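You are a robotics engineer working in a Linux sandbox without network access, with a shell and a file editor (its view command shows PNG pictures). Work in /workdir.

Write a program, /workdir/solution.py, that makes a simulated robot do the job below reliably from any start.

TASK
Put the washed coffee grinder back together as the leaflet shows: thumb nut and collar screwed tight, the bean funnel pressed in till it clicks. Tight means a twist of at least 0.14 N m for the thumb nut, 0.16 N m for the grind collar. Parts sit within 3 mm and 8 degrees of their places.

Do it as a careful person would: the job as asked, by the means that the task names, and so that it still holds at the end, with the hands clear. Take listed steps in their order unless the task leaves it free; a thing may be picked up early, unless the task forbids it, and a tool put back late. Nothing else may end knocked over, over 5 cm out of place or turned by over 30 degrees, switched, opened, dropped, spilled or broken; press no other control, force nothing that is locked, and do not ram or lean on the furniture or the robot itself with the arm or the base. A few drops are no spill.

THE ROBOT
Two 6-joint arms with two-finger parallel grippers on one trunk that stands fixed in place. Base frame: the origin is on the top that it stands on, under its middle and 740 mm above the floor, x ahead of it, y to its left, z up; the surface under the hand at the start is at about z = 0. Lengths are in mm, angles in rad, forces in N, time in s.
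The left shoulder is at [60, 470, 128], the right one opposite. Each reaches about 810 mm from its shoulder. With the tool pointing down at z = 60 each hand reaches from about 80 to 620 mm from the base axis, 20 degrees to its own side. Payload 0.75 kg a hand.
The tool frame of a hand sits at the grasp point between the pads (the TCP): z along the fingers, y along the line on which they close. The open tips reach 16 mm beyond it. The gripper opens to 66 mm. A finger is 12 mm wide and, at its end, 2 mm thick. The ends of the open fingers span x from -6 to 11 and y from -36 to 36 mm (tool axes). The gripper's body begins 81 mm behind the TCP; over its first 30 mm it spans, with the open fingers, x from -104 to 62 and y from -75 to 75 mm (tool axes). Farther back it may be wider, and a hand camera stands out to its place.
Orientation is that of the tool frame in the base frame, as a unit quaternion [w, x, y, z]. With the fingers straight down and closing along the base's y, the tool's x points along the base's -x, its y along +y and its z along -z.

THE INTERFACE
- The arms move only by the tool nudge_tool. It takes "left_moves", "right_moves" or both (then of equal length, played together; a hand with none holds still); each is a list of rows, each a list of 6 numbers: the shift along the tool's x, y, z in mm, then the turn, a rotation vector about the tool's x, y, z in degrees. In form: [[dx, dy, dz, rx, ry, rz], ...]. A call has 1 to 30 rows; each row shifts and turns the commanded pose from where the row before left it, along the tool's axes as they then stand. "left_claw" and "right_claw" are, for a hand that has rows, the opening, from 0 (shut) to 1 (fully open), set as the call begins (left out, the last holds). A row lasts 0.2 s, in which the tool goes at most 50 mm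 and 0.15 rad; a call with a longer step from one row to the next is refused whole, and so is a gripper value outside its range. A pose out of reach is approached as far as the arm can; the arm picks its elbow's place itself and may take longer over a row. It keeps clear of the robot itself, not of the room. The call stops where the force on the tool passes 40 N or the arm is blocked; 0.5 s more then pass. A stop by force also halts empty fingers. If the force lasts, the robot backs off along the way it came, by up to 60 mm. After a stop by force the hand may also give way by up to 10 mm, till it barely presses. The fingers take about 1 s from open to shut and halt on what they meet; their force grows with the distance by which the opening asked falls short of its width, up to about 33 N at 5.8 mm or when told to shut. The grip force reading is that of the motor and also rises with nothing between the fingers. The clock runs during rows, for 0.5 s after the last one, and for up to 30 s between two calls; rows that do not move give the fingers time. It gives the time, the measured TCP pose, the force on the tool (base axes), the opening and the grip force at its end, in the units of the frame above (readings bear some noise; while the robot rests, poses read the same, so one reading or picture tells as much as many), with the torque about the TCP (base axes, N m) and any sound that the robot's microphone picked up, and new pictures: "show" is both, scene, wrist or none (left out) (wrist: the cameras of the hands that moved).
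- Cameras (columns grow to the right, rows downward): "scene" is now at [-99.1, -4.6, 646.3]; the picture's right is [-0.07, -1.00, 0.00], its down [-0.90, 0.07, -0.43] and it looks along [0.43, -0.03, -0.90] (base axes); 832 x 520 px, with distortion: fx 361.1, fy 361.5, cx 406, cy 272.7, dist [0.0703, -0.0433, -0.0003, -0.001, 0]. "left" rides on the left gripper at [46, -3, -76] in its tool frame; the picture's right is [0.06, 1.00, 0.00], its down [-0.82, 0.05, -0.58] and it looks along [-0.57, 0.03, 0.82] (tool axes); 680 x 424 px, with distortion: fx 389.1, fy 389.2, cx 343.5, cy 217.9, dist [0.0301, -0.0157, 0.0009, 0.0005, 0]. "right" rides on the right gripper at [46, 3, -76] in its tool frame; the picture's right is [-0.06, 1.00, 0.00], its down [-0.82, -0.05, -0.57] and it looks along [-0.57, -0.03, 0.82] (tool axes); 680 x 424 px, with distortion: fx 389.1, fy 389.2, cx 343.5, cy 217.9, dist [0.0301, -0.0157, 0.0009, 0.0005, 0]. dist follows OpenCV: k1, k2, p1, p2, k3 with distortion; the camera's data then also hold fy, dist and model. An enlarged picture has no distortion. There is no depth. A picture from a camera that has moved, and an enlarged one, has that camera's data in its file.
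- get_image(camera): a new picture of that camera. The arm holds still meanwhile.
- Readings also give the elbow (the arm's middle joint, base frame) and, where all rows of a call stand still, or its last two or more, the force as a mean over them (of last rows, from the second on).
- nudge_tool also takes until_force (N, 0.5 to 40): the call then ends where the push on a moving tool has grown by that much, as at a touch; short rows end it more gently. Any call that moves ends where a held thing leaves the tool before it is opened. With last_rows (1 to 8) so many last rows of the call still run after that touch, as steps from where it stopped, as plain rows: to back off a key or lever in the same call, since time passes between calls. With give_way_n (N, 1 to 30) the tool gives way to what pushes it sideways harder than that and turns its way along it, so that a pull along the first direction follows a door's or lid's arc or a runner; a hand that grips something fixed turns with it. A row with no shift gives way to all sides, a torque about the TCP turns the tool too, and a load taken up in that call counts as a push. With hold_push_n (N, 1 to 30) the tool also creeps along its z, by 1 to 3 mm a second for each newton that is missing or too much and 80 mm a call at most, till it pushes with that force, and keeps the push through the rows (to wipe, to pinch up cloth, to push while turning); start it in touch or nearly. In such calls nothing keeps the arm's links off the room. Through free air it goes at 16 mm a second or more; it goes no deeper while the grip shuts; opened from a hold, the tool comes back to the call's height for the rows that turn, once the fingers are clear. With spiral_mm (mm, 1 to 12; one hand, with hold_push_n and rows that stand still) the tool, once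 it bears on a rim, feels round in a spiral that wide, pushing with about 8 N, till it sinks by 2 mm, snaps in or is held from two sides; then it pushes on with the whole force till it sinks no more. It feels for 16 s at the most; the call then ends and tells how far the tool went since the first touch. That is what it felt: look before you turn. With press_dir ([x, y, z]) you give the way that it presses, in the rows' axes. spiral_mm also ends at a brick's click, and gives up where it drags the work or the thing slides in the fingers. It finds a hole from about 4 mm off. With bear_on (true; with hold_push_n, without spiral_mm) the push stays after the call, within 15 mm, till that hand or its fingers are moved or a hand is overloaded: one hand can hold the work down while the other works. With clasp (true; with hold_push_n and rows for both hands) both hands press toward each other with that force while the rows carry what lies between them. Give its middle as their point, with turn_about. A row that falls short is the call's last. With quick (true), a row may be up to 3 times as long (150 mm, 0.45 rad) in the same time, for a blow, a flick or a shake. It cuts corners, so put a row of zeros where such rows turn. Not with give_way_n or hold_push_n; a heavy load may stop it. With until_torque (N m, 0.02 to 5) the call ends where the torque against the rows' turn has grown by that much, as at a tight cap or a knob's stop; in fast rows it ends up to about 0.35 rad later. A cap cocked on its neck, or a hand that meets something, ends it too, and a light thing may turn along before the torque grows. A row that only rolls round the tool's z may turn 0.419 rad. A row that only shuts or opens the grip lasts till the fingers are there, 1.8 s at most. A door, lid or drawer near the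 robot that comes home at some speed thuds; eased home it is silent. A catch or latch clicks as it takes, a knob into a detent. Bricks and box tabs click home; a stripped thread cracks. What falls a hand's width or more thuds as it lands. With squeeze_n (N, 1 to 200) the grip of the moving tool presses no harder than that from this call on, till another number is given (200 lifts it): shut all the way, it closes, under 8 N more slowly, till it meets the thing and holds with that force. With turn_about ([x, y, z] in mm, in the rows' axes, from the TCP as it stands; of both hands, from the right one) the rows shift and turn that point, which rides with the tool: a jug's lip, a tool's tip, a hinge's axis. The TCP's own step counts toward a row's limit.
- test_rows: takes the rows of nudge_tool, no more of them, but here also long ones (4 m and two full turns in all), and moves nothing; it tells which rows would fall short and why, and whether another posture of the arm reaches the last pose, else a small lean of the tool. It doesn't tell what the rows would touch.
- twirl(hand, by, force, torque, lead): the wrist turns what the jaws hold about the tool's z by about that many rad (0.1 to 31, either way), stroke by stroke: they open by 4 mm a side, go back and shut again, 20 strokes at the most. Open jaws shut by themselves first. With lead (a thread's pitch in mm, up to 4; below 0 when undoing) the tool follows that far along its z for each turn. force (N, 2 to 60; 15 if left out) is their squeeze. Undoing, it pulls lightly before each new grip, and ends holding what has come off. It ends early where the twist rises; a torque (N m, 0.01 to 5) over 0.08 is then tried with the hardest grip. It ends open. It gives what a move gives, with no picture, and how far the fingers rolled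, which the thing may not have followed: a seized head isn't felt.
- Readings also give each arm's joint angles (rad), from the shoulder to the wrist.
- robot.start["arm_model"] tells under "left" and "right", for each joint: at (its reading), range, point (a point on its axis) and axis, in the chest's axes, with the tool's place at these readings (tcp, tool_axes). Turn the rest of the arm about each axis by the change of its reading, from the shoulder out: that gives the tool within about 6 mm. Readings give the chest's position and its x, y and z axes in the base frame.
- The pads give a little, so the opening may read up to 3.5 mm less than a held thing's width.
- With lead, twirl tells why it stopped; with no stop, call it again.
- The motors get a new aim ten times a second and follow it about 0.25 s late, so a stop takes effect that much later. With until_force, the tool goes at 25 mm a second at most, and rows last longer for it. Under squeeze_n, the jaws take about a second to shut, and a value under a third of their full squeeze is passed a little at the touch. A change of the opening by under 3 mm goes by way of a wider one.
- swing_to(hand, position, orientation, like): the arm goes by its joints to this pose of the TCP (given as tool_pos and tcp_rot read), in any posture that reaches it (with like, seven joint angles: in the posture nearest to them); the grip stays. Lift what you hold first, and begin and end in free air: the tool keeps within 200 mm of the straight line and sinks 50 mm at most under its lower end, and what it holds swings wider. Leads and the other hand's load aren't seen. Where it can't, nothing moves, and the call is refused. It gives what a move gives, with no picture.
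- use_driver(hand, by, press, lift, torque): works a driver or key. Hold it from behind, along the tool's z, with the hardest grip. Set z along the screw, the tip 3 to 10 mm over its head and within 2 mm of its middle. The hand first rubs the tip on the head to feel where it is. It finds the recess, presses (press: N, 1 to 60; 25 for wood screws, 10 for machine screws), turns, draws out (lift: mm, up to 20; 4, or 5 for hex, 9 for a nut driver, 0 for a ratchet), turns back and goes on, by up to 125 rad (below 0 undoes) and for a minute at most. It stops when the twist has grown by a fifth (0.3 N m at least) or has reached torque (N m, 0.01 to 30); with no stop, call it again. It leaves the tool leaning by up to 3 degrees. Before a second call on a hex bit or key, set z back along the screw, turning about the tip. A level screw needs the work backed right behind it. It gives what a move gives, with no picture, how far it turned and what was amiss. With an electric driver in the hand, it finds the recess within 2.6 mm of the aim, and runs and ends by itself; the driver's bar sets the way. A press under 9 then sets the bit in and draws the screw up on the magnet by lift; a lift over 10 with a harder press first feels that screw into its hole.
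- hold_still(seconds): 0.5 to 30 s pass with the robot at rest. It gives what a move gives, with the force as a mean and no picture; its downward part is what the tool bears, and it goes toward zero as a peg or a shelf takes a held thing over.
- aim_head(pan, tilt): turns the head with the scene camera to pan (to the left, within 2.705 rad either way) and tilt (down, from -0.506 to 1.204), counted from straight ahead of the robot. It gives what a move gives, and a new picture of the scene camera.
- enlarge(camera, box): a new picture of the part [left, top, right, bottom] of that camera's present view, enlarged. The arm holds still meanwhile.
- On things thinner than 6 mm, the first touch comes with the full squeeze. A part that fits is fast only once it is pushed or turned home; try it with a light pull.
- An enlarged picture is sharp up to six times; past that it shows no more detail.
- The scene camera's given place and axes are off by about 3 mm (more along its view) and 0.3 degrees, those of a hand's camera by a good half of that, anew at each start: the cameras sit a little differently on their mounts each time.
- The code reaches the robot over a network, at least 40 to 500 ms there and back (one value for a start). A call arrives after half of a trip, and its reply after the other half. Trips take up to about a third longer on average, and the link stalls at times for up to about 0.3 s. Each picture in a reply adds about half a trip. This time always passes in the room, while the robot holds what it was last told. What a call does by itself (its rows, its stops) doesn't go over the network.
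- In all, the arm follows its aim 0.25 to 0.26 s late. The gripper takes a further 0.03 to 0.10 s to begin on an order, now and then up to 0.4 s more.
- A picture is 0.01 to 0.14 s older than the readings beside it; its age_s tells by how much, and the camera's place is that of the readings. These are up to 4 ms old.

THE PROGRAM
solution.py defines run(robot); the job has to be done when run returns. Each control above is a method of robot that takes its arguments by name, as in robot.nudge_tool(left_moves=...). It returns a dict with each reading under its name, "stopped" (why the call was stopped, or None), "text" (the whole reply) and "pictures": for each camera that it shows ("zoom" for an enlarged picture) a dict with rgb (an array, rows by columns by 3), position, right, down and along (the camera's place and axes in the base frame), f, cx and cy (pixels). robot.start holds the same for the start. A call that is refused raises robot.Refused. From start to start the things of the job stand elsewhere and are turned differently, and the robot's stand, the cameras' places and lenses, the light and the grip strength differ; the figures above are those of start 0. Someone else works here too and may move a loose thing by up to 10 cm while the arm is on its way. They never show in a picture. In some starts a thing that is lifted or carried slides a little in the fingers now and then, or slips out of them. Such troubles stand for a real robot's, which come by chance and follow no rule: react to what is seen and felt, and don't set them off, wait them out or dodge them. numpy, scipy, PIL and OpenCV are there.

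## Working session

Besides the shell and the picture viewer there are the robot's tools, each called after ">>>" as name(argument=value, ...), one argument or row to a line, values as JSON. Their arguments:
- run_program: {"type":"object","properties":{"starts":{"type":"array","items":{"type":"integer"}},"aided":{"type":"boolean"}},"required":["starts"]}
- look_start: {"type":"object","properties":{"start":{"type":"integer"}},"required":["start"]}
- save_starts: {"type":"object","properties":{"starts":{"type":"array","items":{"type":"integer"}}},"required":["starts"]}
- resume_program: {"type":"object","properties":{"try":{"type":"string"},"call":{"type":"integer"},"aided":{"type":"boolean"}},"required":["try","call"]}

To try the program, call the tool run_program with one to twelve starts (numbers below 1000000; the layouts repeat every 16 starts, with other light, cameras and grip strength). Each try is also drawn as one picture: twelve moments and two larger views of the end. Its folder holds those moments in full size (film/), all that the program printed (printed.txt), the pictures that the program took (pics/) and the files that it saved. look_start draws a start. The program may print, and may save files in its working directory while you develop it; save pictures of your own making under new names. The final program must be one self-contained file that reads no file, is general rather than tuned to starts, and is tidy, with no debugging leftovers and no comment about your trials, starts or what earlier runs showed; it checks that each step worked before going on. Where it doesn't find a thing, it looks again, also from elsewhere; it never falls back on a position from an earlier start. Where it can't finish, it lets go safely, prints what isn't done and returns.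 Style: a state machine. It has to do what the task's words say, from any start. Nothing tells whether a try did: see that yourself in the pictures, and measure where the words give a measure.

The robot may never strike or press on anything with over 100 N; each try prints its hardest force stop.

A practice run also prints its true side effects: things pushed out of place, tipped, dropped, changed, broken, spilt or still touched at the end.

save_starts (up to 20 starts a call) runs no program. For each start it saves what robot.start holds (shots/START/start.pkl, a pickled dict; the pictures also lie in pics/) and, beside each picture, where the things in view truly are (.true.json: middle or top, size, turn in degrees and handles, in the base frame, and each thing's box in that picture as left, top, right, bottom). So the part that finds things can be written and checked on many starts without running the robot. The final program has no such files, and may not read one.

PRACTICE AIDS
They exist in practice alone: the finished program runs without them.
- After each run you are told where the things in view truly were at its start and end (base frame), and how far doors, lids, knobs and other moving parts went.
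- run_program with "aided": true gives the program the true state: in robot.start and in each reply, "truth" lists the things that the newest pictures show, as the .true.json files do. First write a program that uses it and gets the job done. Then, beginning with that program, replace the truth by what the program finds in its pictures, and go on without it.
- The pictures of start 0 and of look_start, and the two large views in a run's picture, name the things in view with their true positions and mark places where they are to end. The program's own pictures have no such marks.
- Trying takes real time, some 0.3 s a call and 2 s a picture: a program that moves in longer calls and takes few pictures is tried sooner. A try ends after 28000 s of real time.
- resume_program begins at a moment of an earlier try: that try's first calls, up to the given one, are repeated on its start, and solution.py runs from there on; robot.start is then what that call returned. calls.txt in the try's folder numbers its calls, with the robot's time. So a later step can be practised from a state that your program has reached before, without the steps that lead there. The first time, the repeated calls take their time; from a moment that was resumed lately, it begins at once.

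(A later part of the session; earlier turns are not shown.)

```bash
cd /workdir && cat src/f_arm.py src/g_rig.py
```

```text
# ---------------------------------------------------------------- the arms
# Joints: waist, shoulder, elbow, forearm roll, wrist pitch, wrist roll.

UPPER_ARM, UPPER_BEND = np.hypot(59.55, 300), np.arctan2(59.55, 300)
FOREARM, HAND_LENGTH = 300.0, 199.7
LAST_LINK = pose([[0, 0, 1], [0, 1, 0], [-1, 0, 0]], (HAND_LENGTH, 0, 0))
JOINT_LOW = np.array([-2.9, -1.6, 0.52, -1.6, 0.25, -2.95])
JOINT_HIGH = np.array([2.9, 1.12, 2.95, 1.6, 2.12, 2.95])
# How far a joint's reading is from the truth, and how that changes as the arm moves.
OFFSET_SPREAD = np.array([30, 20, 20, 50, 50, 50]) * 1e-3
OFFSET_DRIFT = np.array([2, 3, 3, 4, 4, 4]) * 1e-3
# How far a joint stays from its command: by friction, by the weight of each link, and by chance.
STICTION = np.array([1.7, 8, 6.3, 1.8, 2.8, 2.2]) * 1e-3
DROOP = np.array([[0, 15, 0, 0, 0, 0], [0, 7.5, 11, 0, 0, 0], [0, 4, -2.5, 0, 6.3, 0]]) * 1e-3
SAG_SPREAD = np.array([1, 10, 8, 2, 5, 2]) * 1e-3
SAG_DRIFT = np.array([2, 4, 4, 2, 3, 2]) * 1e-3
SAG_NOISE = np.array([1.5, 4, 4, 3, 4, 4]) * 1e-3


def levers(q):
    """How far the upper arm, the forearm and the hand stick out sideways, from -1 to 1."""
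    return np.sin([q[1] + UPPER_BEND, q[1] + q[2], q[1] + q[2] + q[4]])


class Arm:
    """Kinematics of one arm, its last readings and the joint angles it is told to hold.

    aim: the command.  slid: the command without the push that overcomes friction.
    The robot does not tell its command, so `aim` is estimated together with the joints' sag.
    """

    def __init__(self, side, start):
        self.side, self.sign = side, -1.0 if side == "left" else 1.0
        chest = pose(np.transpose(start["chest axes"]), start["chest position"])
        self.shoulder = apply(chest, start["arm_model"][side]["point"][1])
        self.read(start)
        self.sag, self.cov = np.zeros(6), np.diag(np.r_[SAG_SPREAD ** 2, np.zeros(6)])
        self.halt()

    def links(self, q):
        """The elbow's place and the tool's pose at these joint angles."""
        turn = rot_z(self.sign * q[0])
        lean = q[1] + UPPER_BEND
        elbow = self.shoulder + apply(turn, UPPER_ARM * np.array([np.sin(lean), 0, np.cos(lean)]))
        wrist = shift(*elbow) @ turn @ rot_y(q[1] + q[2] - PI / 2) @ shift(FOREARM, 0, 0)
        return elbow, wrist @ rot_x(self.sign * q[3]) @ rot_y(q[4]) @ rot_x(self.sign * q[5]) @ LAST_LINK

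    def forward(self, q):
        return self.links(q)[1]

    def inverse(self, tool):
        """Joint angles for a tool pose; the elbow stays straight where it is out of reach."""
        wrist = tool[:3, 3] - HAND_LENGTH * tool[:3, 2] - self.shoulder
        heading = np.arctan2(wrist[1], wrist[0])
        cosine = (wrist @ wrist - UPPER_ARM ** 2 - FOREARM ** 2) / (2 * UPPER_ARM * FOREARM)
        bend = np.arccos(np.clip(cosine, -1, 1))
        rise = (np.arctan2(wrist[2], np.hypot(wrist[0], wrist[1]))
                + np.arctan2(FOREARM * np.sin(bend), UPPER_ARM + FOREARM * np.cos(bend)))
        m = (rot_z(heading) @ rot_y(bend - rise))[:3, :3].T @ tool[:3, :3] @ LAST_LINK[:3, :3].T
        return np.array([self.sign * heading, PI / 2 - rise - UPPER_BEND, bend + UPPER_BEND,
                         self.sign * np.arctan2(m[1, 0], -m[2, 0]), np.arccos(np.clip(m[0, 0], -1, 1)),
                         self.sign * np.arctan2(m[0, 1], m[0, 2])])

    def jacobian(self, q):
        """Twists of the tool, in its own frame, for each joint."""
        back = inv(self.forward(q))
        return np.transpose([to_twist(back @ self.forward(q + d)) for d in np.eye(6) * 1e-5]) / 1e-5

    def heading(self, point):
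        return np.arctan2(point[1] - self.shoulder[1], point[0] - self.shoulder[0])

    def read(self, reply):
        """Takes a reply's readings; the tool's place makes the rounded joint angles finer."""
        q = np.delete(np.array(reply[self.side + "_joint angles"], float), 2)
        tool = pose(Rotation.from_quat(np.roll(reply[self.side + "_tcp_rot"], -1)).as_matrix(),
                    reply[self.side + "_tool_pos"])
        scale = np.repeat([0.08, 7e-4], 3)
        jac = self.jacobian(q) / scale[:, None]
        miss = to_twist(inv(self.forward(q)) @ tool) / scale
        self.joints = q + np.linalg.solve(jac.T @ jac + np.eye(6) / 6e-4 ** 2, jac.T @ miss)
        self.gap = reply[self.side + "_finger_gap"]

    def halt(self):
        """Takes in that the robot has set its command to about where the arm is."""
        self.aim, self.slid = self.joints, self.holding(self.joints)
        self.cov[6:, 6:] += spread(3.5, 1.15, self.forward(self.joints))

    def holding(self, q):
        """The command that would hold the joints at these angles if they had no friction."""
        return q + self.sag - levers(q) @ DROOP

    def learn_sag(self, moved):
        """Takes in where the joints came to rest after a move through free air."""
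        to_joints = np.linalg.solve(self.jacobian(self.joints), adjoint(inv(self.forward(self.joints))))
        slope, miss = np.hstack([np.eye(6), -to_joints]), self.slid - self.holding(self.joints)
        self.cov[:6, :6] += np.diag(SAG_DRIFT ** 2 * moved + (SAG_NOISE / 3) ** 2)
        total = slope @ self.cov @ slope.T + np.diag(SAG_NOISE ** 2)
        gain = self.cov @ slope.T @ inv(total) / max(1.0, miss @ inv(total) @ miss / 20)
        step = gain @ miss
        self.cov -= gain @ slope @ self.cov
        self.sag = self.sag + step[:6]
        self.aim, self.slid = self.aim + to_joints @ step[6:], self.slid + to_joints @ step[6:]

    def lead(self, path):
        """Commands that bring the joints along a path in spite of their sag and friction."""
        aims, aim = [], self.aim
        for q in path:
            step = self.holding(q) - self.slid
            friction = STICTION * (1, 1 + levers(q)[0], 1, 1, 1, 1)
            push = np.where(np.abs(step) > 7e-4, np.sign(step) * friction, aim - self.slid)
            self.slid = self.holding(q)
            aim = self.slid + push
            aims.append(aim)
        return aims

    def rows(self, aims, pace):
        """Rows of nudge_tool that take the command through these joint angles."""
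        rows = []
        for aim in aims:
            reach = np.abs(aim - self.aim) @ [600, 600, 500, 200, 200, 0]
            step = to_twist(inv(self.forward(self.aim)) @ self.forward(aim))
            count = int(max(norm(step[:3]) / pace, norm(step[3:]) / 0.12, reach / 110)) + 1
            while True:
                poses = [self.forward(q) for q in np.linspace(self.aim, aim, count + 1)]
                steps = np.array([to_twist(inv(a) @ b) for a, b in zip(poses, poses[1:])])
                if norm(steps[:, :3], axis=1).max() < 48 and norm(steps[:, 3:], axis=1).max() < 0.14:
                    break
                count += 1
            rows += np.c_[steps[:, :3], steps[:, 3:] / DEG].tolist()
            self.aim = aim
        return rows


def in_range(q, spare=0.0):
    return bool((q > JOINT_LOW + spare).all() and (q < JOINT_HIGH - spare).all())


def downward(yaw, lean=0.0):
    """Tool pointing down, leaning toward `yaw`, with its camera on the side away from `yaw`."""
    return rot_z(yaw) @ rot_y(-lean) @ np.diag([-1.0, 1, -1, 1])


# ---------------------------------------------------------------- moving and looking

STILL = [0.0] * 6
HAND_BOXES = [((-32, 32), (-75, 75), (-104, -80)), ((-106, -58), (-23, 23), (-140, -90)),
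              ((-62, 25), (-28, 28), (-215, -100)), ((34, 62), (-12, 12), (-102, -72))]


class Trouble(Exception):
    """A step did not go as planned."""


def rod(a, b, radius):
    """A square bar from a to b."""
    side = unit(np.cross(b - a, (0.01, 0.02, 1)))
    up = unit(np.cross(side, b - a))
    corners = np.array([side + up, side - up, -side - up, up - side]) * radius
    return Block(a + corners, b + corners, drawn=False)


class Rig:
    """The robot, and the belief about where its hands and the things truly are."""

    def __init__(self, robot):
        self.robot, self.reply = robot, robot.start
        self.arms = [Arm(side, robot.start) for side in ("left", "right")]
        self.belief = Belief()
        self.carrier = {}
        self.latched = False
        self.lenses = {arm: View(robot.start["pictures"][arm.side]) for arm in self.arms}
        self.overview = View(robot.start["pictures"]["scene"])
        self.belief.put("scene", np.eye(4), spread([2.5, 2.5, 4], 0.35))
        for arm in self.arms:
            place = arm.jacobian(np.array([1, 0.2, 1.2, 0, 1.6, 0]))[:3] / 7
            self.belief.put(arm.side, np.zeros(6), inv(np.diag(OFFSET_SPREAD ** -2) + place.T @ place))
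            mount = inv(arm.forward(arm.joints)) @ self.lenses[arm].pose
            self.belief.put((arm.side, "camera"), mount, spread(2.0, 0.22))

    def call(self, control, **arguments):
        reply = getattr(self.robot, control)(**arguments)
        if "left_tool_pos" in reply:
            self.reply = reply
            for sound in re.findall("snap|click|pop", str(reply.get("heard"))):
                self.latched = sound != "pop"
            for arm in self.arms:
                before = arm.joints
                arm.read(reply)
                self.belief.loosen(arm.side, np.diag(OFFSET_DRIFT ** 2) * norm(arm.joints - before))
        return reply

    # Poses in the room, as believed.

    def tool(self, arm, q=None):
        return arm.forward((arm.joints if q is None else q) + self.belief[arm.side])

    def joints_for(self, arm, tool):
        return arm.inverse(tool) - self.belief[arm.side]

    def where(self, thing):
        carrier = self.carrier[thing]
        if carrier is None:
            return self.belief[thing]
        return (self.tool(carrier) if isinstance(carrier, Arm) else self.where(carrier)) @ self.belief[thing]

    def note(self, thing, at, cov, carrier=None):
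        self.carrier[thing] = carrier
        self.belief.put(thing, at, cov)

    def forget(self, thing):
        self.carrier.pop(thing, None)

    def hand_over(self, thing, carrier, cov):
        """From now on a thing moves with an arm, with another thing, or (None) not at all."""
        def measure():
            if carrier is None:
                return self.where(thing)
            return inv(self.tool(carrier) if isinstance(carrier, Arm) else self.where(carrier)) @ self.where(thing)

        self.belief.derive(thing, measure, cov)
        self.carrier[thing] = carrier

    def other(self, arm):
        return self.arms[arm is self.arms[0]]

    def held(self, arm):
        return next((thing for thing, carrier in self.carrier.items() if carrier is arm), None)

    # Moving.

    def nudge(self, arm, rows, **options):
        """Plays rows on one arm; False if the robot stopped or fell short of them."""
        reply = self.call("nudge_tool", **{arm.side + "_moves": rows}, **options)
        if not (reply["stopped"] or any("out of reach" in key for key in reply)):
            return True
        arm.halt()
        if "left the tool" in str(reply["stopped"]):
            self.forget(self.held(arm))
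            raise Trouble("a part slipped out of the fingers")
        return False

    def drive(self, arm, path, pace=45, free=True):
        """Plays a path of joint angles, through free air or in touch with something."""
        start = arm.joints
        rows = arm.rows(arm.lead(path), pace) + [STILL]
        if not all(self.nudge(arm, rows[k:k + 30]) for k in range(0, len(rows), 30)):
            raise Trouble("the arm was stopped")
        if free:
            arm.learn_sag(np.abs(arm.joints - start)[:5].max())

    def straight(self, arm, goal, start=None):
        """Joint angles along the straight line of the tool to a pose."""
        start = self.tool(arm) if start is None else start
        step = to_twist(inv(start) @ goal)
        count = int(max(norm(step[:3]) / 12, norm(step[3:]) / 0.1)) + 1
        shares = np.r_[min(0.5, 1.5 / (norm(step[:3]) + 1e-6)), np.arange(1, count + 1) / count]
        return [self.joints_for(arm, start @ from_twist(step * share)) for share in shares]

    def slide(self, arm, goal, pace=12, free=True):
        self.drive(arm, self.straight(arm, goal), pace, free)

    def settle(self, arm, goal, point, level, height, tries=5, pace=12):
        """Moves until a point of the tool is where the pose `goal` has it."""
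        for _ in range(tries):
            miss = apply(self.tool(arm), point) - apply(goal, point)
            turn = norm(to_twist(inv(goal) @ self.tool(arm))[3:])
            if norm(miss[:2]) < level and abs(miss[2]) < height and turn < 0.8 * DEG:
                break
            self.slide(arm, goal, pace)

    def roll(self, arm, by, **options):
        """Turns only the last joint, clockwise; False if the robot stopped early."""
        count = int(abs(by) / 0.4) + 1
        ran = self.nudge(arm, [[0, 0, 0, 0, 0, by / count / DEG]] * count + [STILL] * 2, **options)
        if ran:
            arm.aim = arm.aim + (0, 0, 0, 0, 0, arm.sign * by)
            arm.slid = np.r_[arm.slid[:5], arm.holding(arm.joints)[5]]
        return ran

    def twist(self, arm):
        """The twist with which the hand turns something clockwise."""
        return -arm.forward(arm.joints)[:3, 2] @ self.reply[arm.side + "_moment"]

    def set_gap(self, arm, gap, squeeze=200):
        claw = {arm.side + "_claw": float(np.clip(gap / FULL_GAP, 0, 1))}
        if not self.nudge(arm, [STILL], squeeze_n=squeeze, **claw):
            raise Trouble("the fingers were stopped")

    # Looking.

    def hand_view(self, arm):
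        self.nudge(arm, [STILL], show="wrist")
        view, q = View(self.reply["pictures"][arm.side]), arm.joints
        view.camera = lambda: self.tool(arm, q) @ self.belief[arm.side, "camera"]
        view.cover = lambda: Group((finger_cover(arm.gap), self.tool(arm, q)), self.arm_cover(self.other(arm)))
        self.belief.loosen(arm.side, np.eye(6) * 3e-4 ** 2)
        return view

    def scene_view(self, picture):
        view = View(picture)
        given = view.pose
        view.camera = lambda: given @ self.belief["scene"]
        view.cover = lambda: Group(*[self.arm_cover(arm) for arm in self.arms], POLE)
        return view

    def aim_head(self, pan, tilt):
        self.overview = self.scene_view(self.call("aim_head", pan=pan, tilt=tilt)["pictures"]["scene"])
        return self.overview

    def enlarge(self, middle, width):
        size = np.array([self.overview.width, self.overview.height])
        half = size * width / size[0] / 2
        middle = np.clip(middle, half, size - half)
        window = np.round(np.r_[middle - half, middle + half]).astype(int).tolist()
        return self.call("enlarge", camera="scene", box=window)["pictures"]["zoom"]

    def close_view(self, point):
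        """An enlarged picture of the scene around a point."""
        return self.scene_view(self.enlarge(self.overview.project(point), self.overview.width / 3.2))

    def wide_view(self, points, zoom=2.5):
        """One sharp picture of the scene around many points, put together from enlarged ones."""
        over = self.overview
        pixels = over.project(points).clip(0, (over.width, over.height))
        low, span = pixels.min(0), np.ptp(pixels, axis=0)
        width = 1.06 * max(span[0] / 3, span[1] / 2 * over.width / over.height)
        tiles = [self.enlarge(low + span * (u, v), width) for u in (1 / 6, 1 / 2, 5 / 6) for v in (1 / 4, 3 / 4)]
        focal, (cx, cy) = zoom * over.focal[0], zoom * (over.centre - low)
        canvas = np.empty((*(zoom * span[::-1]).astype(int), 3), np.uint8)
        canvas[:] = np.median(tiles[3]["rgb"], (0, 1))
        for tile in tiles:
            scale = focal / tile["f"]
            warp = np.array([[scale, 0, cx - scale * tile["cx"]], [0, scale, cy - scale * tile["cy"]]])
            cv2.warpAffine(np.ascontiguousarray(tile["rgb"]), warp, canvas.shape[1::-1], canvas,
                           borderMode=cv2.BORDER_TRANSPARENT)
        return self.scene_view({**tiles[0], "rgb": canvas, "f": focal, "cx": cx, "cy": cy})

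    def arm_cover(self, arm):
        elbow, tool = arm.links(arm.joints + self.belief[arm.side])
        hand = Group(finger_cover(arm.gap), *[box(*b, drawn=False) for b in HAND_BOXES])
        return Group((hand, tool), rod(arm.shoulder, elbow, 45),
                     rod(elbow, apply(tool, (0, 0, -HAND_LENGTH)), 40),
                     (Group(post(105, 0, 25), post(70, 0, 130)), shift(*arm.shoulder[:2], 0)))

    def prepare(self, view, without=()):
        """Puts a view where it is believed to be, with all that may hide things in it."""
        view.pose = view.camera()
        view.blockers = [view.cover()] + [Group((thing.shape, self.where(thing)))
                                          for thing in self.carrier if thing not in without]

    def fit(self, view, shape, place, slack=0.0, turns=(0,)):
        """Fits a shape near the pose that `place` gives."""
        def measure():
            return inv(view.camera()) @ place()

        cov = self.belief.scatter(measure) + spread(0.15, 0.1) + slack
        fit = search(view, shape, place(), cov, turns=turns)
        fit.learn = lambda: self.belief.learn(measure, inv(view.pose) @ fit.pose, cov, fit.cov)
        return fit

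    def match(self, view, shape, place, least):
        """Fits a shape, and learns from it if it is there."""
        fit = self.fit(view, shape, place)
        if fit.holds(least):
            fit.learn()
        return fit.holds(least)

    def locate(self, view, thing, least=0.4):
        self.prepare(view, [thing])
        return self.match(view, thing.shape, lambda: self.where(thing), least)

    def follow(self, view, thing, play, least=0.4):
        """Like locate, for a thing that may have moved by as much as the covariance `play`."""
        self.prepare(view, [thing])
        near, far = (self.fit(view, thing.shape, lambda: self.where(thing), slack) for slack in (0.0, play))
        if far.holds(least) and far.support > near.support + 0.05:
            self.belief.loosen(thing, play)
            near = far
        if near.holds(least):
            near.learn()
        return near.holds(least)

    def is_gone(self, view, thing):
        """Whether a view should show a thing well, and does not."""
        self.prepare(view, [thing])
        fit = self.fit(view, thing.shape, lambda: self.where(thing))
        return fit.count >= 40 and not fit.holds(0.24)

    def read_turn(self, view, part):
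        """Learns how a round part with a key is turned; False if the view does not tell."""
        self.prepare(view, [part])
        turn, margin = likeliest_turn(view, part.shape, self.where(part), part.period)
        if margin > 3 and abs(turn) > 4 * DEG:
            self.belief.derive(part, lambda: self.belief[part] @ rot_z(turn), spread(0.3, [0, 0, 3]))
            self.locate(view, part, 0.25)
        return margin > 3

    def read_ends(self, view, part):
        """Turns a lying part end for end if the view shows it better that way."""
        self.prepare(view, [part])
        middle = apply(self.where(part), (0, 0, part.height / 2))
        swap = inv(self.where(part)) @ about(middle, (0, 0, PI)) @ self.where(part)
        same, swapped = (self.fit(view, part.shape, lambda: self.where(part) @ turn, spread(2, 2))
                         for turn in (np.eye(4), swap))
        if swapped.support > same.support + 0.03:
            self.belief.derive(part, lambda: self.belief[part] @ swap, spread(1, 1))
            self.locate(view, part)

    def check_camera(self, arm, view):
        """Learns from the empty fingers how the camera sits on the hand."""
        view.pose, view.blockers = view.camera(), []
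        return self.match(view, make_fingers(arm.gap), lambda: self.tool(arm), 0.45)
```

```bash
cd /workdir && cat src/h_plan.py src/i_find.py
```

```text
# ---------------------------------------------------------------- choosing grips and ways

FINGERTIP = np.array([(-1.3, 0, 15.5), (8.6, 0, 15.5)])
FINGER = np.array([[(-1.3, 0, 15.5), (8.6, 0, 15.5), (8.6, 2, 15.5), (-1.3, 2, 15.5)],
                   [(-15.3, 3.6, -25), (16.5, 4.3, -25), (16.7, 19.2, -25), (-15.3, 19.2, -25)],
                   [(-30, 5, -62), (30, 5, -62), (30, 29, -62), (-30, 29, -62)]])
PAD = (3.6, 0, 11)
POLE = Group(post(55, 0, 35), rod(np.zeros(3), np.array([-130.0, 0, 600]), 28))
ARM_BASE = Group(post(105, 0, 25), post(75, 0, 150))


def grid_points(xs, ys, zs, pitch):
    axes = [np.linspace(a, b, int((b - a) / pitch) + 2) if b > a else [a] for a, b in (xs, ys, zs)]
    return np.stack(np.meshgrid(*axes), -1).reshape(-1, 3)


@functools.lru_cache(256)
def hand_points(gap, above=15.5):
    """Points all over a hand with its fingers `gap` apart, from `above` on its z upward."""
    finger = np.vstack([np.linspace(a, b, 5).reshape(-1, 3) for a, b in zip(FINGER, FINGER[1:])])
    finger = finger[finger[:, 2] <= above] + (0, gap / 2, 0)
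    rail, *rest = [grid_points(*b, pitch) for b, pitch in zip(HAND_BOXES, (22, 26, 45, 30))]
    rail[:, 0] *= np.interp(np.abs(rail[:, 1]), (20, 75), (1, 0.65))
    return np.vstack([rail, *rest, finger, finger * (1, -1, 1)])


def part_points(part):
    rim = part.radius * np.c_[np.cos(TURNS[::2]), np.sin(TURNS[::2]), np.zeros(12)]
    return np.vstack([rim, rim + (0, 0, part.height), rim / 2])


def raised(at, by):
    return shift(0, 0, by) @ at


def upright(at):
    return shift(at[0, 3], at[1, 3], 0) @ rot_z(yaw_of(at))


def has_fallen(at):
    return tilt_of(at) > 35 * DEG


def about(point, turn):
    """A rotation, given as a vector, about a point."""
    return shift(*point) @ from_twist(np.r_[0, 0, 0, turn]) @ shift(*np.negative(point))


def cheapest(options):
    return sorted((option for option in options if option[0] < np.inf), key=lambda option: option[0])


class Grip:
    """The tool's pose in a part's frame.

    It leans about the line on which the fingers close.  Where room is short it also stands
    askew to the part, which then squares itself up between the closing fingers.  A fallen part
    is approached along the fingers, and may be stood up on an edge, from which it tips upright.
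    """

    def __init__(self, part, hold, turn=0.0, lean=0.0, skew=(0, 0), fallen=False):
        self.hold, self.lean, self.skew = hold, lean, np.array([skew[0], 0, skew[1]])
        self.opening = min(FULL_GAP, hold.width + 2 * part.spare + 50 * norm(skew))
        self.rise = max(part.height - hold.tips + 10, fallen * (part.radius + 16))
        tool = downward(turn, lean)
        x, y, _ = apply(rot_z(turn), (*hold.spot, 0)) - apply(tool, PAD)
        self.square = shift(x, y, hold.tips - apply(tool, FINGERTIP)[:, 2].min()) @ tool
        self.pose = self.square @ about(PAD, self.skew)
        self.cost = 2.5 * lean ** 2 + 0.5 * (lean < 0) + 4 * norm(skew)
        self.back, self.resting = np.array([0, 0, 1.0]), np.eye(4)
        if fallen:
            self.back = -self.pose[:3, 2]
            tipped = about(np.zeros(3), (lean - np.clip(lean, -44 * DEG, 44 * DEG)) * tool[:3, 1])
            self.resting = raised(tipped, -apply(tipped, part.points)[:, 2].min())

    def backed(self, by):
        return shift(*by * self.back) @ self.pose


def all_grips(part, fallen):
    steep = np.array([60, 68, 76] if fallen else []) * DEG
    return [Grip(part, hold, turn, lean, skew, fallen) for hold in part.holds for turn in hold.turns
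            for lean in [*hold.leans, *steep, *-steep] for skew in hold.skews]


class Room:
    """What an arm has to keep clear of; the other arm counts while it holds something, else it is parked."""

    def __init__(self, rig, arm, without=()):
        self.rig, self.arm = rig, arm
        self.solids = [(thing.hull, inv(rig.where(thing)), thing.radius) for thing in rig.carrier
                       if thing not in without and rig.carrier[thing] is not arm]
        self.solids += [(POLE, np.eye(4), 170)] + [(ARM_BASE, shift(*-a.shoulder[:2], 0), 110)
                                                   for a in rig.arms]
        if rig.held(rig.other(arm)):
            self.solids.append((rig.arm_cover(rig.other(arm)), np.eye(4), np.inf))
        self.wall = max([620] + [rig.where(t)[0, 3] + min(t.radius, 100) + 20 for t in rig.carrier])

    def distances(self, points, most=60.0):
        found = np.minimum(most, self.wall - points[:, 0])
        for hull, back, radius in self.solids:
            local = apply(back, points)
            near = np.hypot(local[:, 0], local[:, 1]) < radius + most
            if near.any():
                found[near] = np.minimum(found[near], hull.distance(local[near]))
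        return found

    def clearance(self, postures, points, low=1.0):
        """The least room, over some joint angles, for the forearm and points that ride on the tool.

        Room above the table counts `low` times.
        """
        cloud = []
        for q in postures:
            elbow, tool = self.arm.links(q + self.rig.belief[self.arm.side])
            forearm = np.linspace(apply(tool, (0, 0, -HAND_LENGTH)), elbow, 8)[:6] - (0, 0, 35)
            cloud += [apply(tool, points), forearm]
        cloud = np.vstack(cloud)
        return min(self.distances(cloud).min(), low * cloud[:, 2].min())

    def strain(self, q):
        """How awkward a posture is for the arm; infinite out of its range."""
        wrist = apply(self.arm.forward(q), (0, 0, -HAND_LENGTH)) - self.arm.shoulder
        if not in_range(q) or norm(wrist[:2]) < 140:
            return np.inf
        edge = np.minimum(q - JOINT_LOW, JOINT_HIGH - q).clip(None, 0.3) / 0.3
        return 0.5 * q[3] ** 2 + 0.04 * q[5] ** 2 + ((1 - edge) ** 2).sum()

    def cost(self, tools, points, wanted=25):
        """How awkward and tight the worst of some tool poses is."""
        postures = [self.rig.joints_for(self.arm, tool) for tool in tools]
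        if not all(map(in_range, postures)):
            return np.inf
        room = self.clearance(postures, points, low=wanted)
        tight = 3 * max(0, 1 - room / wanted) ** 2 + 0.5 * max(0, 10 - room) if room > 3 else np.inf
        return max(map(self.strain, postures)) + tight

    def way_to(self, goal, points):
        """Joint angles to pass on the way to `goal`, well clear of everything; None if none."""
        start = self.arm.joints

        def clear(a, b):
            count = int(np.abs(b - a) @ [500, 500, 400, 250, 250, 100] / 22) + 2
            return self.clearance(np.linspace(a, b, count), points)

        ends = [min(30, clear(q, q) - 2) for q in (start, goal)]
        if clear(start, goal) >= min(ends):
            return [goal]
        rng, best = np.random.default_rng(0), (-np.inf, None)
        for attempt in range(120):
            bold = 0.15 + attempt / 150
            vias = [start + share * (goal - start) + bold * rng.normal([0, -0.7, 0.1, 0, 0.2, 0],
                                                                       [0.3, 0.5, 0.7, 0, 0.5, 0])
                    for share in sorted(rng.uniform([0, 0.5], [0.5, 1]))]
            if max(map(self.strain, vias)) == np.inf:
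                continue
            room = np.inf
            for a, b, need in zip([start, *vias], [*vias, goal], (ends[0], 30, ends[1])):
                room = min(room, clear(a, b) - need)
                if room < best[0]:
                    break
            if room > best[0]:
                best = room, [*vias, goal]
            if room >= 0:
                break
        return best[1] if best[0] > -min(12, min(ends) / 2) else None

    def viewpoints(self, spots, distance, near=None):
        """Tool poses from which the hand's camera sees some spots, cheapest first: (cost, pose)."""
        arm, middle, options = self.arm, spots.mean(0), []
        lens, points = self.rig.lenses[arm], hand_points(FULL_GAP)
        lens.blockers = [Group(*[(hull, inv(back)) for hull, back, _ in self.solids])]
        for swing in np.arange(-4, 5) * 0.3:
            for lean in np.array([-24, -12, 0, 12, 24]) * DEG:
                for away in distance * np.array([1, 1.3, 1.7]):
                    tool = downward(arm.heading(middle) + swing, lean)
                    camera = tool @ self.rig.belief[arm.side, "camera"]
                    move = shift(*(middle - apply(camera, (0, -0.15 * away, away))))
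                    cost = self.cost([move @ tool], points, wanted=45) + away / distance + lean ** 2
                    if cost < np.inf:
                        lens.pose = move @ camera
                        cost += 5 * (1 - lens.sees(spots).mean())
                        if near is not None:
                            cost += 0.5 * norm(to_twist(inv(near) @ tool)[3:])
                        options.append((cost, move @ tool))
        return cheapest(options)


def take_cost(room, grip, at):
    return room.cost([at @ grip.pose, at @ grip.backed(grip.rise)], hand_points(grip.opening))


def seat_options(room, part, grip_pose, width):
    """Ways to hold a part over its seat, cheapest first: (cost, the part's turn)."""
    body, points = room.rig.where(BODY), hand_points(min(FULL_GAP, width + 8), above=-20)
    turns = np.arange(0, 2 * PI - 0.01, part.period) if part.period else TURNS
    return cheapest((room.cost([body @ part.seat_at(z, turn) @ grip_pose
                                for z in (part.release, part.approach)], points, wanted=15), turn)
                    for turn in turns)


def rest_options(room, grip, spot):
    """Ways to hold a part on a spot of the table, cheapest first: (cost, the part's pose)."""
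    facing = room.arm.heading(spot[:3, 3]) - np.arctan2(-grip.square[0, 1], grip.square[1, 1])
    poses = [spot @ rot_z(facing + turn) @ grip.resting for turn in np.arange(-3, 4) * PI / 6]
    return cheapest((room.cost([at @ grip.square, raised(at @ grip.square, grip.rise)],
                               hand_points(grip.opening)), at) for at in poses)


class Planner:
    """Chooses how one part gets to its seat: at once, or by way of a handier spot."""

    def __init__(self, rig, part):
        self.rig, self.part, self.grips = rig, part, all_grips(part, False)
        self.rooms = {arm: Room(rig, arm, [part]) for arm in rig.arms}
        self.seatings = {}

    def takes(self, at):
        """Ways to take the part where it stands at a pose, cheapest first: (cost, arm, grip)."""
        grips = all_grips(self.part, True) if has_fallen(at) else self.grips
        return cheapest((take_cost(room, grip, at) + grip.cost, arm, grip)
                        for arm, room in self.rooms.items() for grip in grips)

    def seat_cost(self, arm, grip):
        period = self.part.period
        key = arm, grip.hold, grip.lean, period and round(yaw_of(grip.square @ rot_x(PI)) % period, 2)
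        if key not in self.seatings:
            seats = grip.hold.seats and grip.lean in grip.hold.leans
            options = seats and seat_options(self.rooms[arm], self.part, grip.square, grip.hold.width)
            self.seatings[key] = options[0][0] if options else np.inf
        return self.seatings[key]

    def direct(self, at):
        return cheapest((cost + self.seat_cost(arm, grip), arm, grip, None) for cost, arm, grip in self.takes(at))

    def free_spots(self):
        room, points = self.rooms[self.rig.arms[0]], part_points(self.part)
        spots = [shift(x, y, 0) for x in range(150, 480, 40) for y in range(-240, 241, 40)]
        return [spot for spot in spots if room.distances(apply(spot, points)).min() > 32]

    def relays(self, at):
        takes = {}
        for take in self.takes(at):
            takes.setdefault((take[1], take[2].hold, take[2].lean), take)
        lasts = cheapest((self.seat_cost(arm, grip) + grip.cost, arm, grip)
                         for arm in self.rig.arms for grip in self.grips)
        legs, keyed = [], self.part.period == 2 * PI
        for _, placer, last in lasts[:1]:
            for spot in self.free_spots():
                for second, _ in rest_options(self.rooms[placer], last, spot)[:1]:
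                    firsts = ([(cost + more, arm, grip, rest)
                               for more, rest in rest_options(self.rooms[arm], grip, spot)[:7 if keyed else 1]]
                              for cost, arm, grip in takes.values())
                    legs += [(leg[0] + second, leg) for leg in next(filter(None, firsts), [])]
        return cheapest((then[0] + first / 2, arm, grip, rest)
                        for _, (first, arm, grip, rest) in cheapest(legs)[:30 if keyed else 6]
                        for then in self.direct(upright(rest))[:1])

    def options(self, relay_cost):
        """All the ways, cheapest first: (cost, arm, grip, resting pose or None)."""
        at = self.rig.where(self.part)
        options = self.direct(at)
        if not options or options[0][0] > relay_cost:
            options += [(cost + relay_cost, *rest) for cost, *rest in self.relays(at)]
        return cheapest(options)


# ---------------------------------------------------------------- finding things

TABLE = grid_points((-20, 680), (-600, 600), (0, 60), 100)
GROUND = grid_points((0, 660), (-580, 580), (10, 10), 9.9)
CELL = 50.0


def standing(sideways, turn=0.0, at=np.eye(4)):
    """Covariance of the pose `at` of something that rests on a level surface."""
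    return spread([sideways, sideways, 0.1], [0.05, 0.05, turn + 0.01], pose(at[:3, :3].T))


def has_heading(part, at):
    """Whether a part's outline changes as it is turned on the table."""
    return part is CHUTE or has_fallen(at)


def likeliest(view, shape, guesses, cov, count, apart):
    """Fits of a standing shape from the best few starts near some guesses, best first."""
    starts = []
    for _, at in sorted((found for guess in guesses for found in proposals(view, shape, guess, cov)),
                        key=lambda found: -found[0]):
        if all(norm(to_twist(inv(at) @ other) * [1, 1, 1, 50, 50, 50]) > apart for other in starts):
            starts.append(at)
        if len(starts) == count:
            break
    fits = [refine(view, shape, refine(view, shape, at, cov).pose, cov) for at in starts]
    return sorted(fits, key=lambda fit: -fit.merit())


def outline(view, thing, at):
    """The convex outline of a thing in a picture."""
    edges = thing.shape.edges(apply(inv(at), view.pose[:3, 3]), 6.0)
    return cv2.convexHull(view.project(apply(at, edges[:, :3])).clip(-500, 3000).astype(np.int32))


def tint(view, part, at):
    """Shade, redness and yellowness of a part against the table around it."""
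    hull = outline(view, part, at)
    left, top, width, height = cv2.boundingRect(hull)
    corner = np.maximum((left - width // 2, top - height // 2), 0)
    patch = view.rgb[corner[1]:max(0, top + 3 * height // 2), corner[0]:max(0, left + 3 * width // 2)] + 4.0
    mask = np.zeros(patch.shape[:2], np.uint8)
    if mask.size:
        cv2.fillConvexPoly(mask, (hull - corner).astype(np.int32), 1)
    if mask.all() or not mask.any():
        return np.full(3, 9.0)
    ratio = np.log(patch[mask == 1] / np.percentile(patch[mask == 0], 75, axis=0))
    return np.r_[np.percentile(ratio.mean(1), 35), np.percentile(-np.diff(ratio), 70, axis=0)]


def likeness(view, part, fit):
    """How well a fit's edges and colour suit a part."""
    off = np.abs(tint(view, part, fit.pose) - part.tint) - (0.4, 0.15, 0.3)
    return fit.merit() - 0.5 * norm(off.clip(0))


def find_body(rig, view):
    """Looks for the grinder around the largest green patch."""
    rig.prepare(view, list(rig.carrier))
    colour = cv2.blur(view.rgb, (5, 5)) + 6.0
    colour = np.log(colour / np.median(colour, (0, 1)))
    green = (colour[..., 1] - colour[..., 0] > 0.35) & (colour[..., 1] - colour[..., 2] > -0.1)
    count, _, stats, middles = cv2.connectedComponentsWithStats(green.astype(np.uint8))
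    if count < 2:
        return False
    column = view.on_level(middles[1:][[stats[1:, cv2.CC_STAT_AREA].argmax()]], 110)[0]
    guesses = [shift(*column[:2], 0) @ rot_z(turn) @ shift(-30, 0, 0) for turn in TURNS]
    for fit in likeliest(view, BODY.shape, guesses, standing(15, 4), 5, 10)[:1]:
        if fit.holds(0.35):
            rig.note(BODY, upright(fit.pose), standing(8, 3))
            return rig.locate(view, BODY, 0.35)
    return False


def find_leaflet(rig, view):
    """Looks for the leaflet, which stands behind the parts and faces the robot."""
    rig.prepare(view, [LEAFLET])
    view.blockers = view.blockers[1:]
    guesses = [shift(*spot) @ rot_z(turn) for spot in grid_points((420, 740), (-480, 480), (0, 0), 80)
               for turn in np.arange(-2, 3) * 12 * DEG]
    for fit in likeliest(view, LEAFLET.shape, guesses, standing(16, 3), 8, 15)[:1]:
        if fit.holds(0.45):
            rig.note(LEAFLET, upright(fit.pose), standing(6, 2))
    return LEAFLET in rig.carrier


def find_on_seat(rig, view, part):
    """Looks whether a part has fallen into its place, or onto the guide above it."""
    rig.note(part, part.seat_at((part.seat[2, 3] + part.entry) / 2), spread([2, 2, 8], [4, 4, 0]), BODY)
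    if not (rig.locate(view, part, 0.5) and rig.where(part)[2, 3] > part.seat[2, 3] - 4):
        rig.forget(part)


def free_ground(rig):
    """Points just above the table where no known thing stands."""
    return GROUND[Room(rig, rig.arms[0]).distances(GROUND) > 8]


def unexplained(rig, view):
    """Free ground at which a view shows more than the bare table."""
    edges = view.slopes(3).max(0)
    for thing in rig.carrier:
        rig.prepare(view, [thing])
        for pixel in view.project(apply(rig.where(thing), visible_edges(view, thing.shape, rig.where(thing))[:, :3])):
            cv2.circle(edges, pixel.astype(int).tolist(), 14 if thing is LEAFLET else 9, 0, -1)
    rig.prepare(view)
    ground = free_ground(rig)
    ground = ground[view.sees(ground)]
    columns, rows = view.project(ground).astype(int).T
    return ground[cv2.blur(edges, (25, 25))[rows, columns] > 0.3]


def is_vacant(rig, view, part, at):
    """Whether a part could stand somewhere and be seen there, given the known things."""
    rig.prepare(view)
    points = apply(at, part_points(part) * (0.7, 0.7, 1))
    middle = tuple(view.project(points.mean(0)))
    behind = any(cv2.pointPolygonTest(outline(view, thing, rig.where(thing)), middle, False) > 0
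                 for thing in rig.carrier if thing in PARTS and view.inside(view.project(rig.where(thing)[:3, 3])))
    return not behind and view.sees(points).mean() > 0.4 and Room(rig, rig.arms[0]).distances(points).min() > 0


def candidates(rig, view, kinds):
    """Poses at which some (part, way of resting) might be on the unexplained ground: (merit, part, pose)."""
    cells, counts = np.unique(np.round(unexplained(rig, view)[:, :2] / CELL), axis=0, return_counts=True)
    view.blockers = []
    for part, rest in kinds:
        turns, cov = (TURNS, standing(11, 6, rest)) if has_heading(part, rest) else ([0], standing(11))
        guesses = [shift(*cell * CELL, 0) @ rot_z(turn) @ rest for cell in cells[counts > 1] for turn in turns]
        for fit in likeliest(view, part.shape, guesses, cov, 6, 12):
            yield likeness(view, part, fit), part, upright(fit.pose @ inv(rest)) @ rest


def find_parts(rig, view, parts, fallen=None):
    """Looks for parts anywhere in a view, and notes those that it shows clearly.

    They are taken to stand upright, all but the one that may have fallen.
    """
    plain = [(part, np.eye(4)) for part in parts if part not in (CHUTE, fallen)]
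    others = [(part, rest) for part in parts if part in (CHUTE, fallen)
              for rest in part.rests[:None if part is fallen else 1]]
    for kinds in filter(None, (plain, others)):
        for merit, part, at in sorted(candidates(rig, view, kinds), key=lambda found: -found[0]):
            if merit > 0.45 and part not in rig.carrier and is_vacant(rig, view, part, at):
                rig.note(part, at, standing(8, 4 if part.period or has_heading(part, at) else 0, at))
                if not rig.locate(view, part):
                    rig.forget(part)


def places_to_search(rig, view):
    """Ground where a missing part may be, as (x, y, z, weight): unexplained in a view, or hidden."""
    odd = unexplained(rig, view)
    rig.prepare(view, [LEAFLET])
    ground = free_ground(rig)
    hidden = ground[~view.sees(ground)]
    places = np.vstack([np.c_[odd, np.full(len(odd), 3.0)], np.c_[hidden, np.ones(len(hidden))]])
    places[:, 3] *= np.exp(-norm(places[:, :3] - rig.where(BODY)[:3, 3], axis=1) / 200)
    return places
```

```bash
cd /workdir && sed -n 1,330p src/j_job.py
```

```text
# ---------------------------------------------------------------- the job

HEAD_POSES = [(0, 0.97), (0.3, 0.85), (-0.3, 0.85)]
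MOST_TROUBLES = 7
MOST_LOOKS = 12
ROLL_LIMIT = 2.85
FINGERS = (0, 0, 11)


class Job:
    """The state machine: every state is a method that returns the next one."""

    def __init__(self, robot):
        self.rig = Rig(robot)
        self.todo = list(PARTS)
        self.arm = self.rig.arms[0]
        self.uncalibrated = list(self.rig.arms)
        self.grip = self.rest = self.places = None
        self.surveyed = False
        self.looks, self.turn = 0, 0.0
        self.begin_part()

    def begin_part(self):
        self.troubles = self.attempts = 0
        self.screwed, self.tight = 0.0, False

    @property
    def part(self):
        return self.todo[0]

    def run(self):
        state = self.choose
        while state:
            try:
                state = state()
            except (Trouble, self.rig.robot.Refused) as trouble:
                print("Trouble:", trouble)
                self.troubles += 1
                state = self.recover if self.todo and self.troubles < MOST_TROUBLES + 3 else None
        if self.todo:
            print("Not done:", ", ".join(part.name for part in self.todo))
        else:
            print("The grinder is put together.")

    def choose(self):
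        if not self.todo or self.troubles >= MOST_TROUBLES:
            return self.finish
        if not self.surveyed or self.part in self.missing():
            return self.survey
        return self.inspect if self.rig.carrier[self.part] is BODY else self.plan

    def finish(self):
        for arm in self.rig.arms:
            self.park(arm)

    # Ways through the room.

    def within_reach(self, arm, tool):
        """The pose, leaning about the fingertips as far as the arm needs it to."""
        heading = arm.heading(tool[:3, 3])
        for lean in np.arange(0, 45) * DEG:
            leaning = about(apply(tool, FINGERS), lean * np.array([np.sin(heading), -np.cos(heading), 0])) @ tool
            if in_range(self.rig.joints_for(arm, leaning)):
                return leaning
        raise Trouble("a pose is out of reach")

    def travel(self, arm, tool):
        rig, load = self.rig, self.rig.held(arm)
        points = hand_points(round(arm.gap))
        if load:
            points = np.vstack([points, apply(rig.belief[load], part_points(load))])
        way = Room(rig, arm).way_to(rig.joints_for(arm, tool), points)
        if way is None:
            raise Trouble("there is no clear way")
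        rig.drive(arm, way, pace=20 if load else 45)

    def rise(self, by, pace=12):
        self.rig.slide(self.arm, self.within_reach(self.arm, raised(self.rig.tool(self.arm), by)), pace)

    def ease(self):
        """Takes the push off what the hand bears on."""
        self.rig.slide(self.arm, self.rig.tool(self.arm), pace=4, free=False)

    def park(self, arm):
        tool = shift(*arm.shoulder[:2], 0) @ shift(200, -50 * arm.sign, 300) @ downward(-0.2 * arm.sign)
        if norm(self.rig.tool(arm)[:3, 3] - tool[:3, 3]) > 40:
            self.travel(arm, tool)

    def use(self, arm):
        self.park(self.rig.other(arm))
        self.arm = arm

    def use_nearer_arm(self):
        place = self.rig.where(self.part)[:3, 3]
        self.use(min(self.rig.arms, key=lambda arm: norm(arm.shoulder - place)))

    # Finding out where things are.

    def missing(self):
        return [part for part in self.todo if part not in self.rig.carrier]

    def find(self, view, parts):
        find_parts(self.rig, view, parts, fallen=self.part if self.troubles else None)

    def survey(self):
        """Looks over the whole table with the head's camera."""
        rig = self.rig
        for arm in rig.arms:
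            self.park(arm)
        rig.aim_head(*HEAD_POSES[0 if BODY in rig.carrier else self.troubles % len(HEAD_POSES)])
        view = rig.wide_view(TABLE)
        if not (BODY in rig.carrier and self.follow_grinder(view) or find_body(rig, view)):
            raise Trouble("the grinder is not in sight")
        if not find_leaflet(rig, rig.overview):
            find_leaflet(rig, view)
        for part in self.todo:
            if part in rig.carrier and rig.is_gone(view, part):
                rig.forget(part)
        if self.troubles and self.part not in rig.carrier:
            find_on_seat(rig, view, self.part)
        self.find(view, self.missing())
        self.places, self.looks, self.surveyed = places_to_search(rig, view), 0, True
        return self.calibrate

    def follow_grinder(self, view):
        return self.rig.follow(view, BODY, standing(6, 3), 0.45)

    def watch_grinder(self):
        """Looks with the head's camera whether the grinder still stands where it did."""
        rig = self.rig
        view = rig.close_view(apply(rig.where(BODY), (0, 0, 70)))
        if not self.follow_grinder(view) and rig.is_gone(view, BODY):
            raise Trouble("the grinder is not where it was seen")

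    def calibrate(self):
        """Each hand looks at its fingers and at the grinder, to learn where it truly is."""
        if not self.uncalibrated:
            return self.seek
        rig, arm = self.rig, self.uncalibrated[0]
        self.use(arm)
        shaft = apply(rig.where(BODY), (SHAFT_X, 0, 260))
        for swing, back, gap in ((0.0, 130, FULL_GAP), (0.7 * arm.sign, 100, 36)):
            tool = shift(*shaft) @ rot_z(arm.heading(shaft) - swing) @ shift(-back, 0, 0) @ downward(0)
            beyond = max(0, norm((tool[:3, 3] - arm.shoulder)[:2]) - 490)
            tool = shift(*beyond * unit((arm.shoulder - tool[:3, 3]) * (1, 1, 0))) @ tool
            if not rig.locate(self.look_from(self.within_reach(arm, tool), gap), BODY):
                raise Trouble("the grinder is not where it was seen")
        self.uncalibrated.pop(0)
        return self.calibrate

    def seek(self):
        """Looks with a hand's camera for the parts that the head's camera did not show."""
        rig, places = self.rig, self.places
        if not self.missing() or not len(places) or self.looks == MOST_LOOKS:
            if self.part in self.missing():
                raise Trouble("the " + self.part.name + " is not to be found")
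            return self.choose
        seeds = places[::max(1, len(places) // 300)]
        gaps = norm(places[:, :2] - seeds[:, None, :2], axis=2)
        gaps = gaps[((gaps < 50) @ places[:, 3]).argmax()]
        spots, self.places = places[gaps < 80, :3], places[gaps > 40]
        self.looks += 1
        for _, arm, tool in cheapest((cost, arm, tool) for arm in rig.arms
                                     for cost, tool in Room(rig, arm).viewpoints(spots[::3], 250)[:1])[:1]:
            self.use(arm)
            view = self.look_from(tool, FULL_GAP)
            rig.locate(view, BODY)
            self.find(view, self.missing())
            rig.prepare(view)
            near = norm(self.places[:, :3] - view.pose[:3, 3], axis=1) < 380
            self.places = self.places[~(near & view.sees(self.places[:, :3]))]
        return self.seek

    def look_from(self, tool, gap):
        rig, arm = self.rig, self.arm
        if abs(arm.gap - gap) > 1:
            rig.set_gap(arm, gap)
        self.travel(arm, tool)
        view = rig.hand_view(arm)
        rig.check_camera(arm, view)
        return view

    # Picking a part up.

    def plan(self):
        """Chooses the hand and its grip; another good one when troubles keep coming."""
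        options = Planner(self.rig, self.part).options(1.2)
        if not options:
            raise Trouble("no hand can take the " + self.part.name)
        good = [option for option in options if option[0] < options[0][0] + 1]
        _, arm, self.grip, self.rest = good[3 * max(0, self.troubles - 1) % len(good)]
        self.use(arm)
        return self.approach

    def grasp_pose(self, rise=0.0):
        return self.rig.where(self.part) @ self.grip.backed(rise)

    def viewpoint(self, near):
        """A pose from which the hand sees the part; another one after each trouble."""
        spots = apply(self.rig.where(self.part), part_points(self.part))
        options = Room(self.rig, self.arm).viewpoints(spots, 165 + self.part.radius, near)
        if not options:
            raise Trouble("the hand cannot get a view of the " + self.part.name)
        return options[min(2 * self.troubles, len(options) - 1)][1]

    def find_anew(self, view, part):
        self.rig.forget(part)
        self.find(view, [part])
        if part not in self.rig.carrier:
            raise Trouble("the " + part.name + " is not where it was seen")

    def has_moved(self, view):
        """Finds the part in a hand's view; True if it is not as it was when the grip was chosen."""
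        rig, part = self.rig, self.part
        before = rig.where(part)
        if not rig.follow(view, part, standing(6, 6 if has_heading(part, before) else 0, before)):
            self.find_anew(view, part)
        if has_fallen(before):
            rig.read_ends(view, part)
        if part.period and part is not CHUTE:
            rig.read_turn(view, part)
        change = to_twist(inv(before) @ rig.where(part))
        return norm(change[:3]) > 10 or norm(change[3:]) > 5 * DEG

    def approach(self):
        """Looks at the part and its neighbours from close by."""
        rig, arm = self.rig, self.arm
        view = self.look_from(self.viewpoint(self.grasp_pose()), self.grip.opening)
        moved = self.has_moved(view)
        for other in self.todo[1:]:
            near = other in rig.carrier and norm((rig.where(other) - rig.where(self.part))[:3, 3]) < 200
            if near and rig.is_gone(view, other):
                self.find_anew(view, other)
                moved = True
        if moved:
            self.plan()
        return self.hover if self.arm is arm else self.approach

    def hover(self):
        """Brings the open fingers over the part, and looks once more."""
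        if not self.has_moved(self.look_from(self.grasp_pose(self.grip.rise), self.grip.opening)):
            return self.take
        self.attempts += 1
        if self.attempts > 4:
            raise Trouble("the " + self.part.name + " is seen differently each time")
        return self.plan

    def gripping(self):
        return max(0.6, self.grip.hold.width - 4.5) < self.arm.gap < self.grip.hold.width + 2.5

    def take(self):
        rig, arm, part, grip = self.rig, self.arm, self.part, self.grip
        rig.settle(arm, self.grasp_pose(grip.rise - 3), PAD, level=1.2, height=3)
        rig.settle(arm, self.grasp_pose(), PAD, level=1.2, height=0.9)
        rig.set_gap(arm, 0, part.squeeze)
        if not self.gripping():
            raise Trouble("the fingers did not close on the " + part.name)
        rig.hand_over(part, arm, spread([1, 0.7, 0.7], [1, 1.5, 2 if part.period else 0.01], grip.pose))
        squared = about(PAD, 0.7 * grip.skew) @ rig.belief[part]
        centred = inv(about(PAD, 0.3 * grip.skew)) @ inv(grip.square)
        rig.belief.values[part] = shift(0, centred[1, 3] - squared[1, 3], 0) @ squared
        self.rise(30, pace=15)
        self.attempts = 0
        self.sight_part(turn=True)
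        return self.carry if self.rest is None else self.set_down

    def look_in_hand(self):
        """A view of the held part, and whether it shows how the part lies between the fingers."""
        rig, arm, part = self.rig, self.arm, self.part
        view = rig.hand_view(arm)
        if not self.gripping():
            raise Trouble("the " + part.name + " is not in the hand")
        pads = inv(rig.belief[part]) @ shift(*PAD)
        rig.belief.loosen(part, spread([0.3, 0.1, 0.3], [0.2, 0.5, 0.2], pads))
        play = spread([3, 0.5, 3], [1.5, 8, 1.5], pads) + spread(0, [0, 0, 3 if part.period else 0])
        return view, rig.follow(view, part, play, 0.25)

    def sight_part(self, turn=False):
        view, seen = self.look_in_hand()
        if not seen:
            raise Trouble("the " + self.part.name + " does not lie right in the hand")
        if turn and self.part.period and self.part is not CHUTE:
            self.rig.read_turn(view, self.part)
        return view

    def set_down(self):
        """Stands the held part on the table."""
        rig, arm, part = self.rig, self.arm, self.part
        self.travel(arm, self.within_reach(arm, raised(self.rest @ inv(rig.belief[part]), 30)))
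        self.look_in_hand()
        rig.settle(arm, raised(self.rest @ inv(rig.belief[part]), 5), rig.belief[part][:3, 3], level=3, height=2)
        rig.slide(arm, raised(self.rest @ inv(rig.belief[part]), -1.5), pace=4, free=False)
        rig.set_gap(arm, self.grip.opening)
        rig.note(part, upright(rig.where(part)), standing(2 + 8 * tilt_of(self.rest), 3 if part.period else 0))
        self.rise(self.grip.rise + 15)
        if not rig.locate(rig.hand_view(arm), part):
            raise Trouble("the " + part.name + " does not stand where it was put")
        return self.choose

    # Putting it in.

    def seat_pose(self, height, x=0.0, y=0.0):
        """The tool's pose that has the held part over its seat at a height, shifted by x and y."""
        rig, part = self.rig, self.part
        return rig.where(BODY) @ shift(x, y, 0) @ part.seat_at(height, self.turn) @ inv(rig.belief[part])

    def hold_over(self, height, x, level, within, tries):
        """Brings the held part to a height over its seat, shifted by x."""
        underside = self.rig.belief[self.part][:3, 3]
        self.rig.settle(self.arm, self.seat_pose(height, x), underside, level, within, tries, pace=8)

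    def on_grinder(self):
        return inv(self.rig.where(BODY)) @ self.rig.where(self.part)

    def height(self):
        return self.on_grinder()[2, 3]

    def aside(self):
        return norm((self.on_grinder() - self.part.seat)[:2, 3])

    def carry(self):
        rig, arm, part = self.rig, self.arm, self.part
        self.watch_grinder()
        options = seat_options(Room(rig, arm, [part]), part, inv(rig.belief[part]), self.grip.hold.width)
        if not options:
            raise Trouble("the " + part.name + " cannot be put in as it is held")
        self.turn = options[0][1]
        self.travel(arm, self.seat_pose(part.approach, part.standoff))
        return self.align
```

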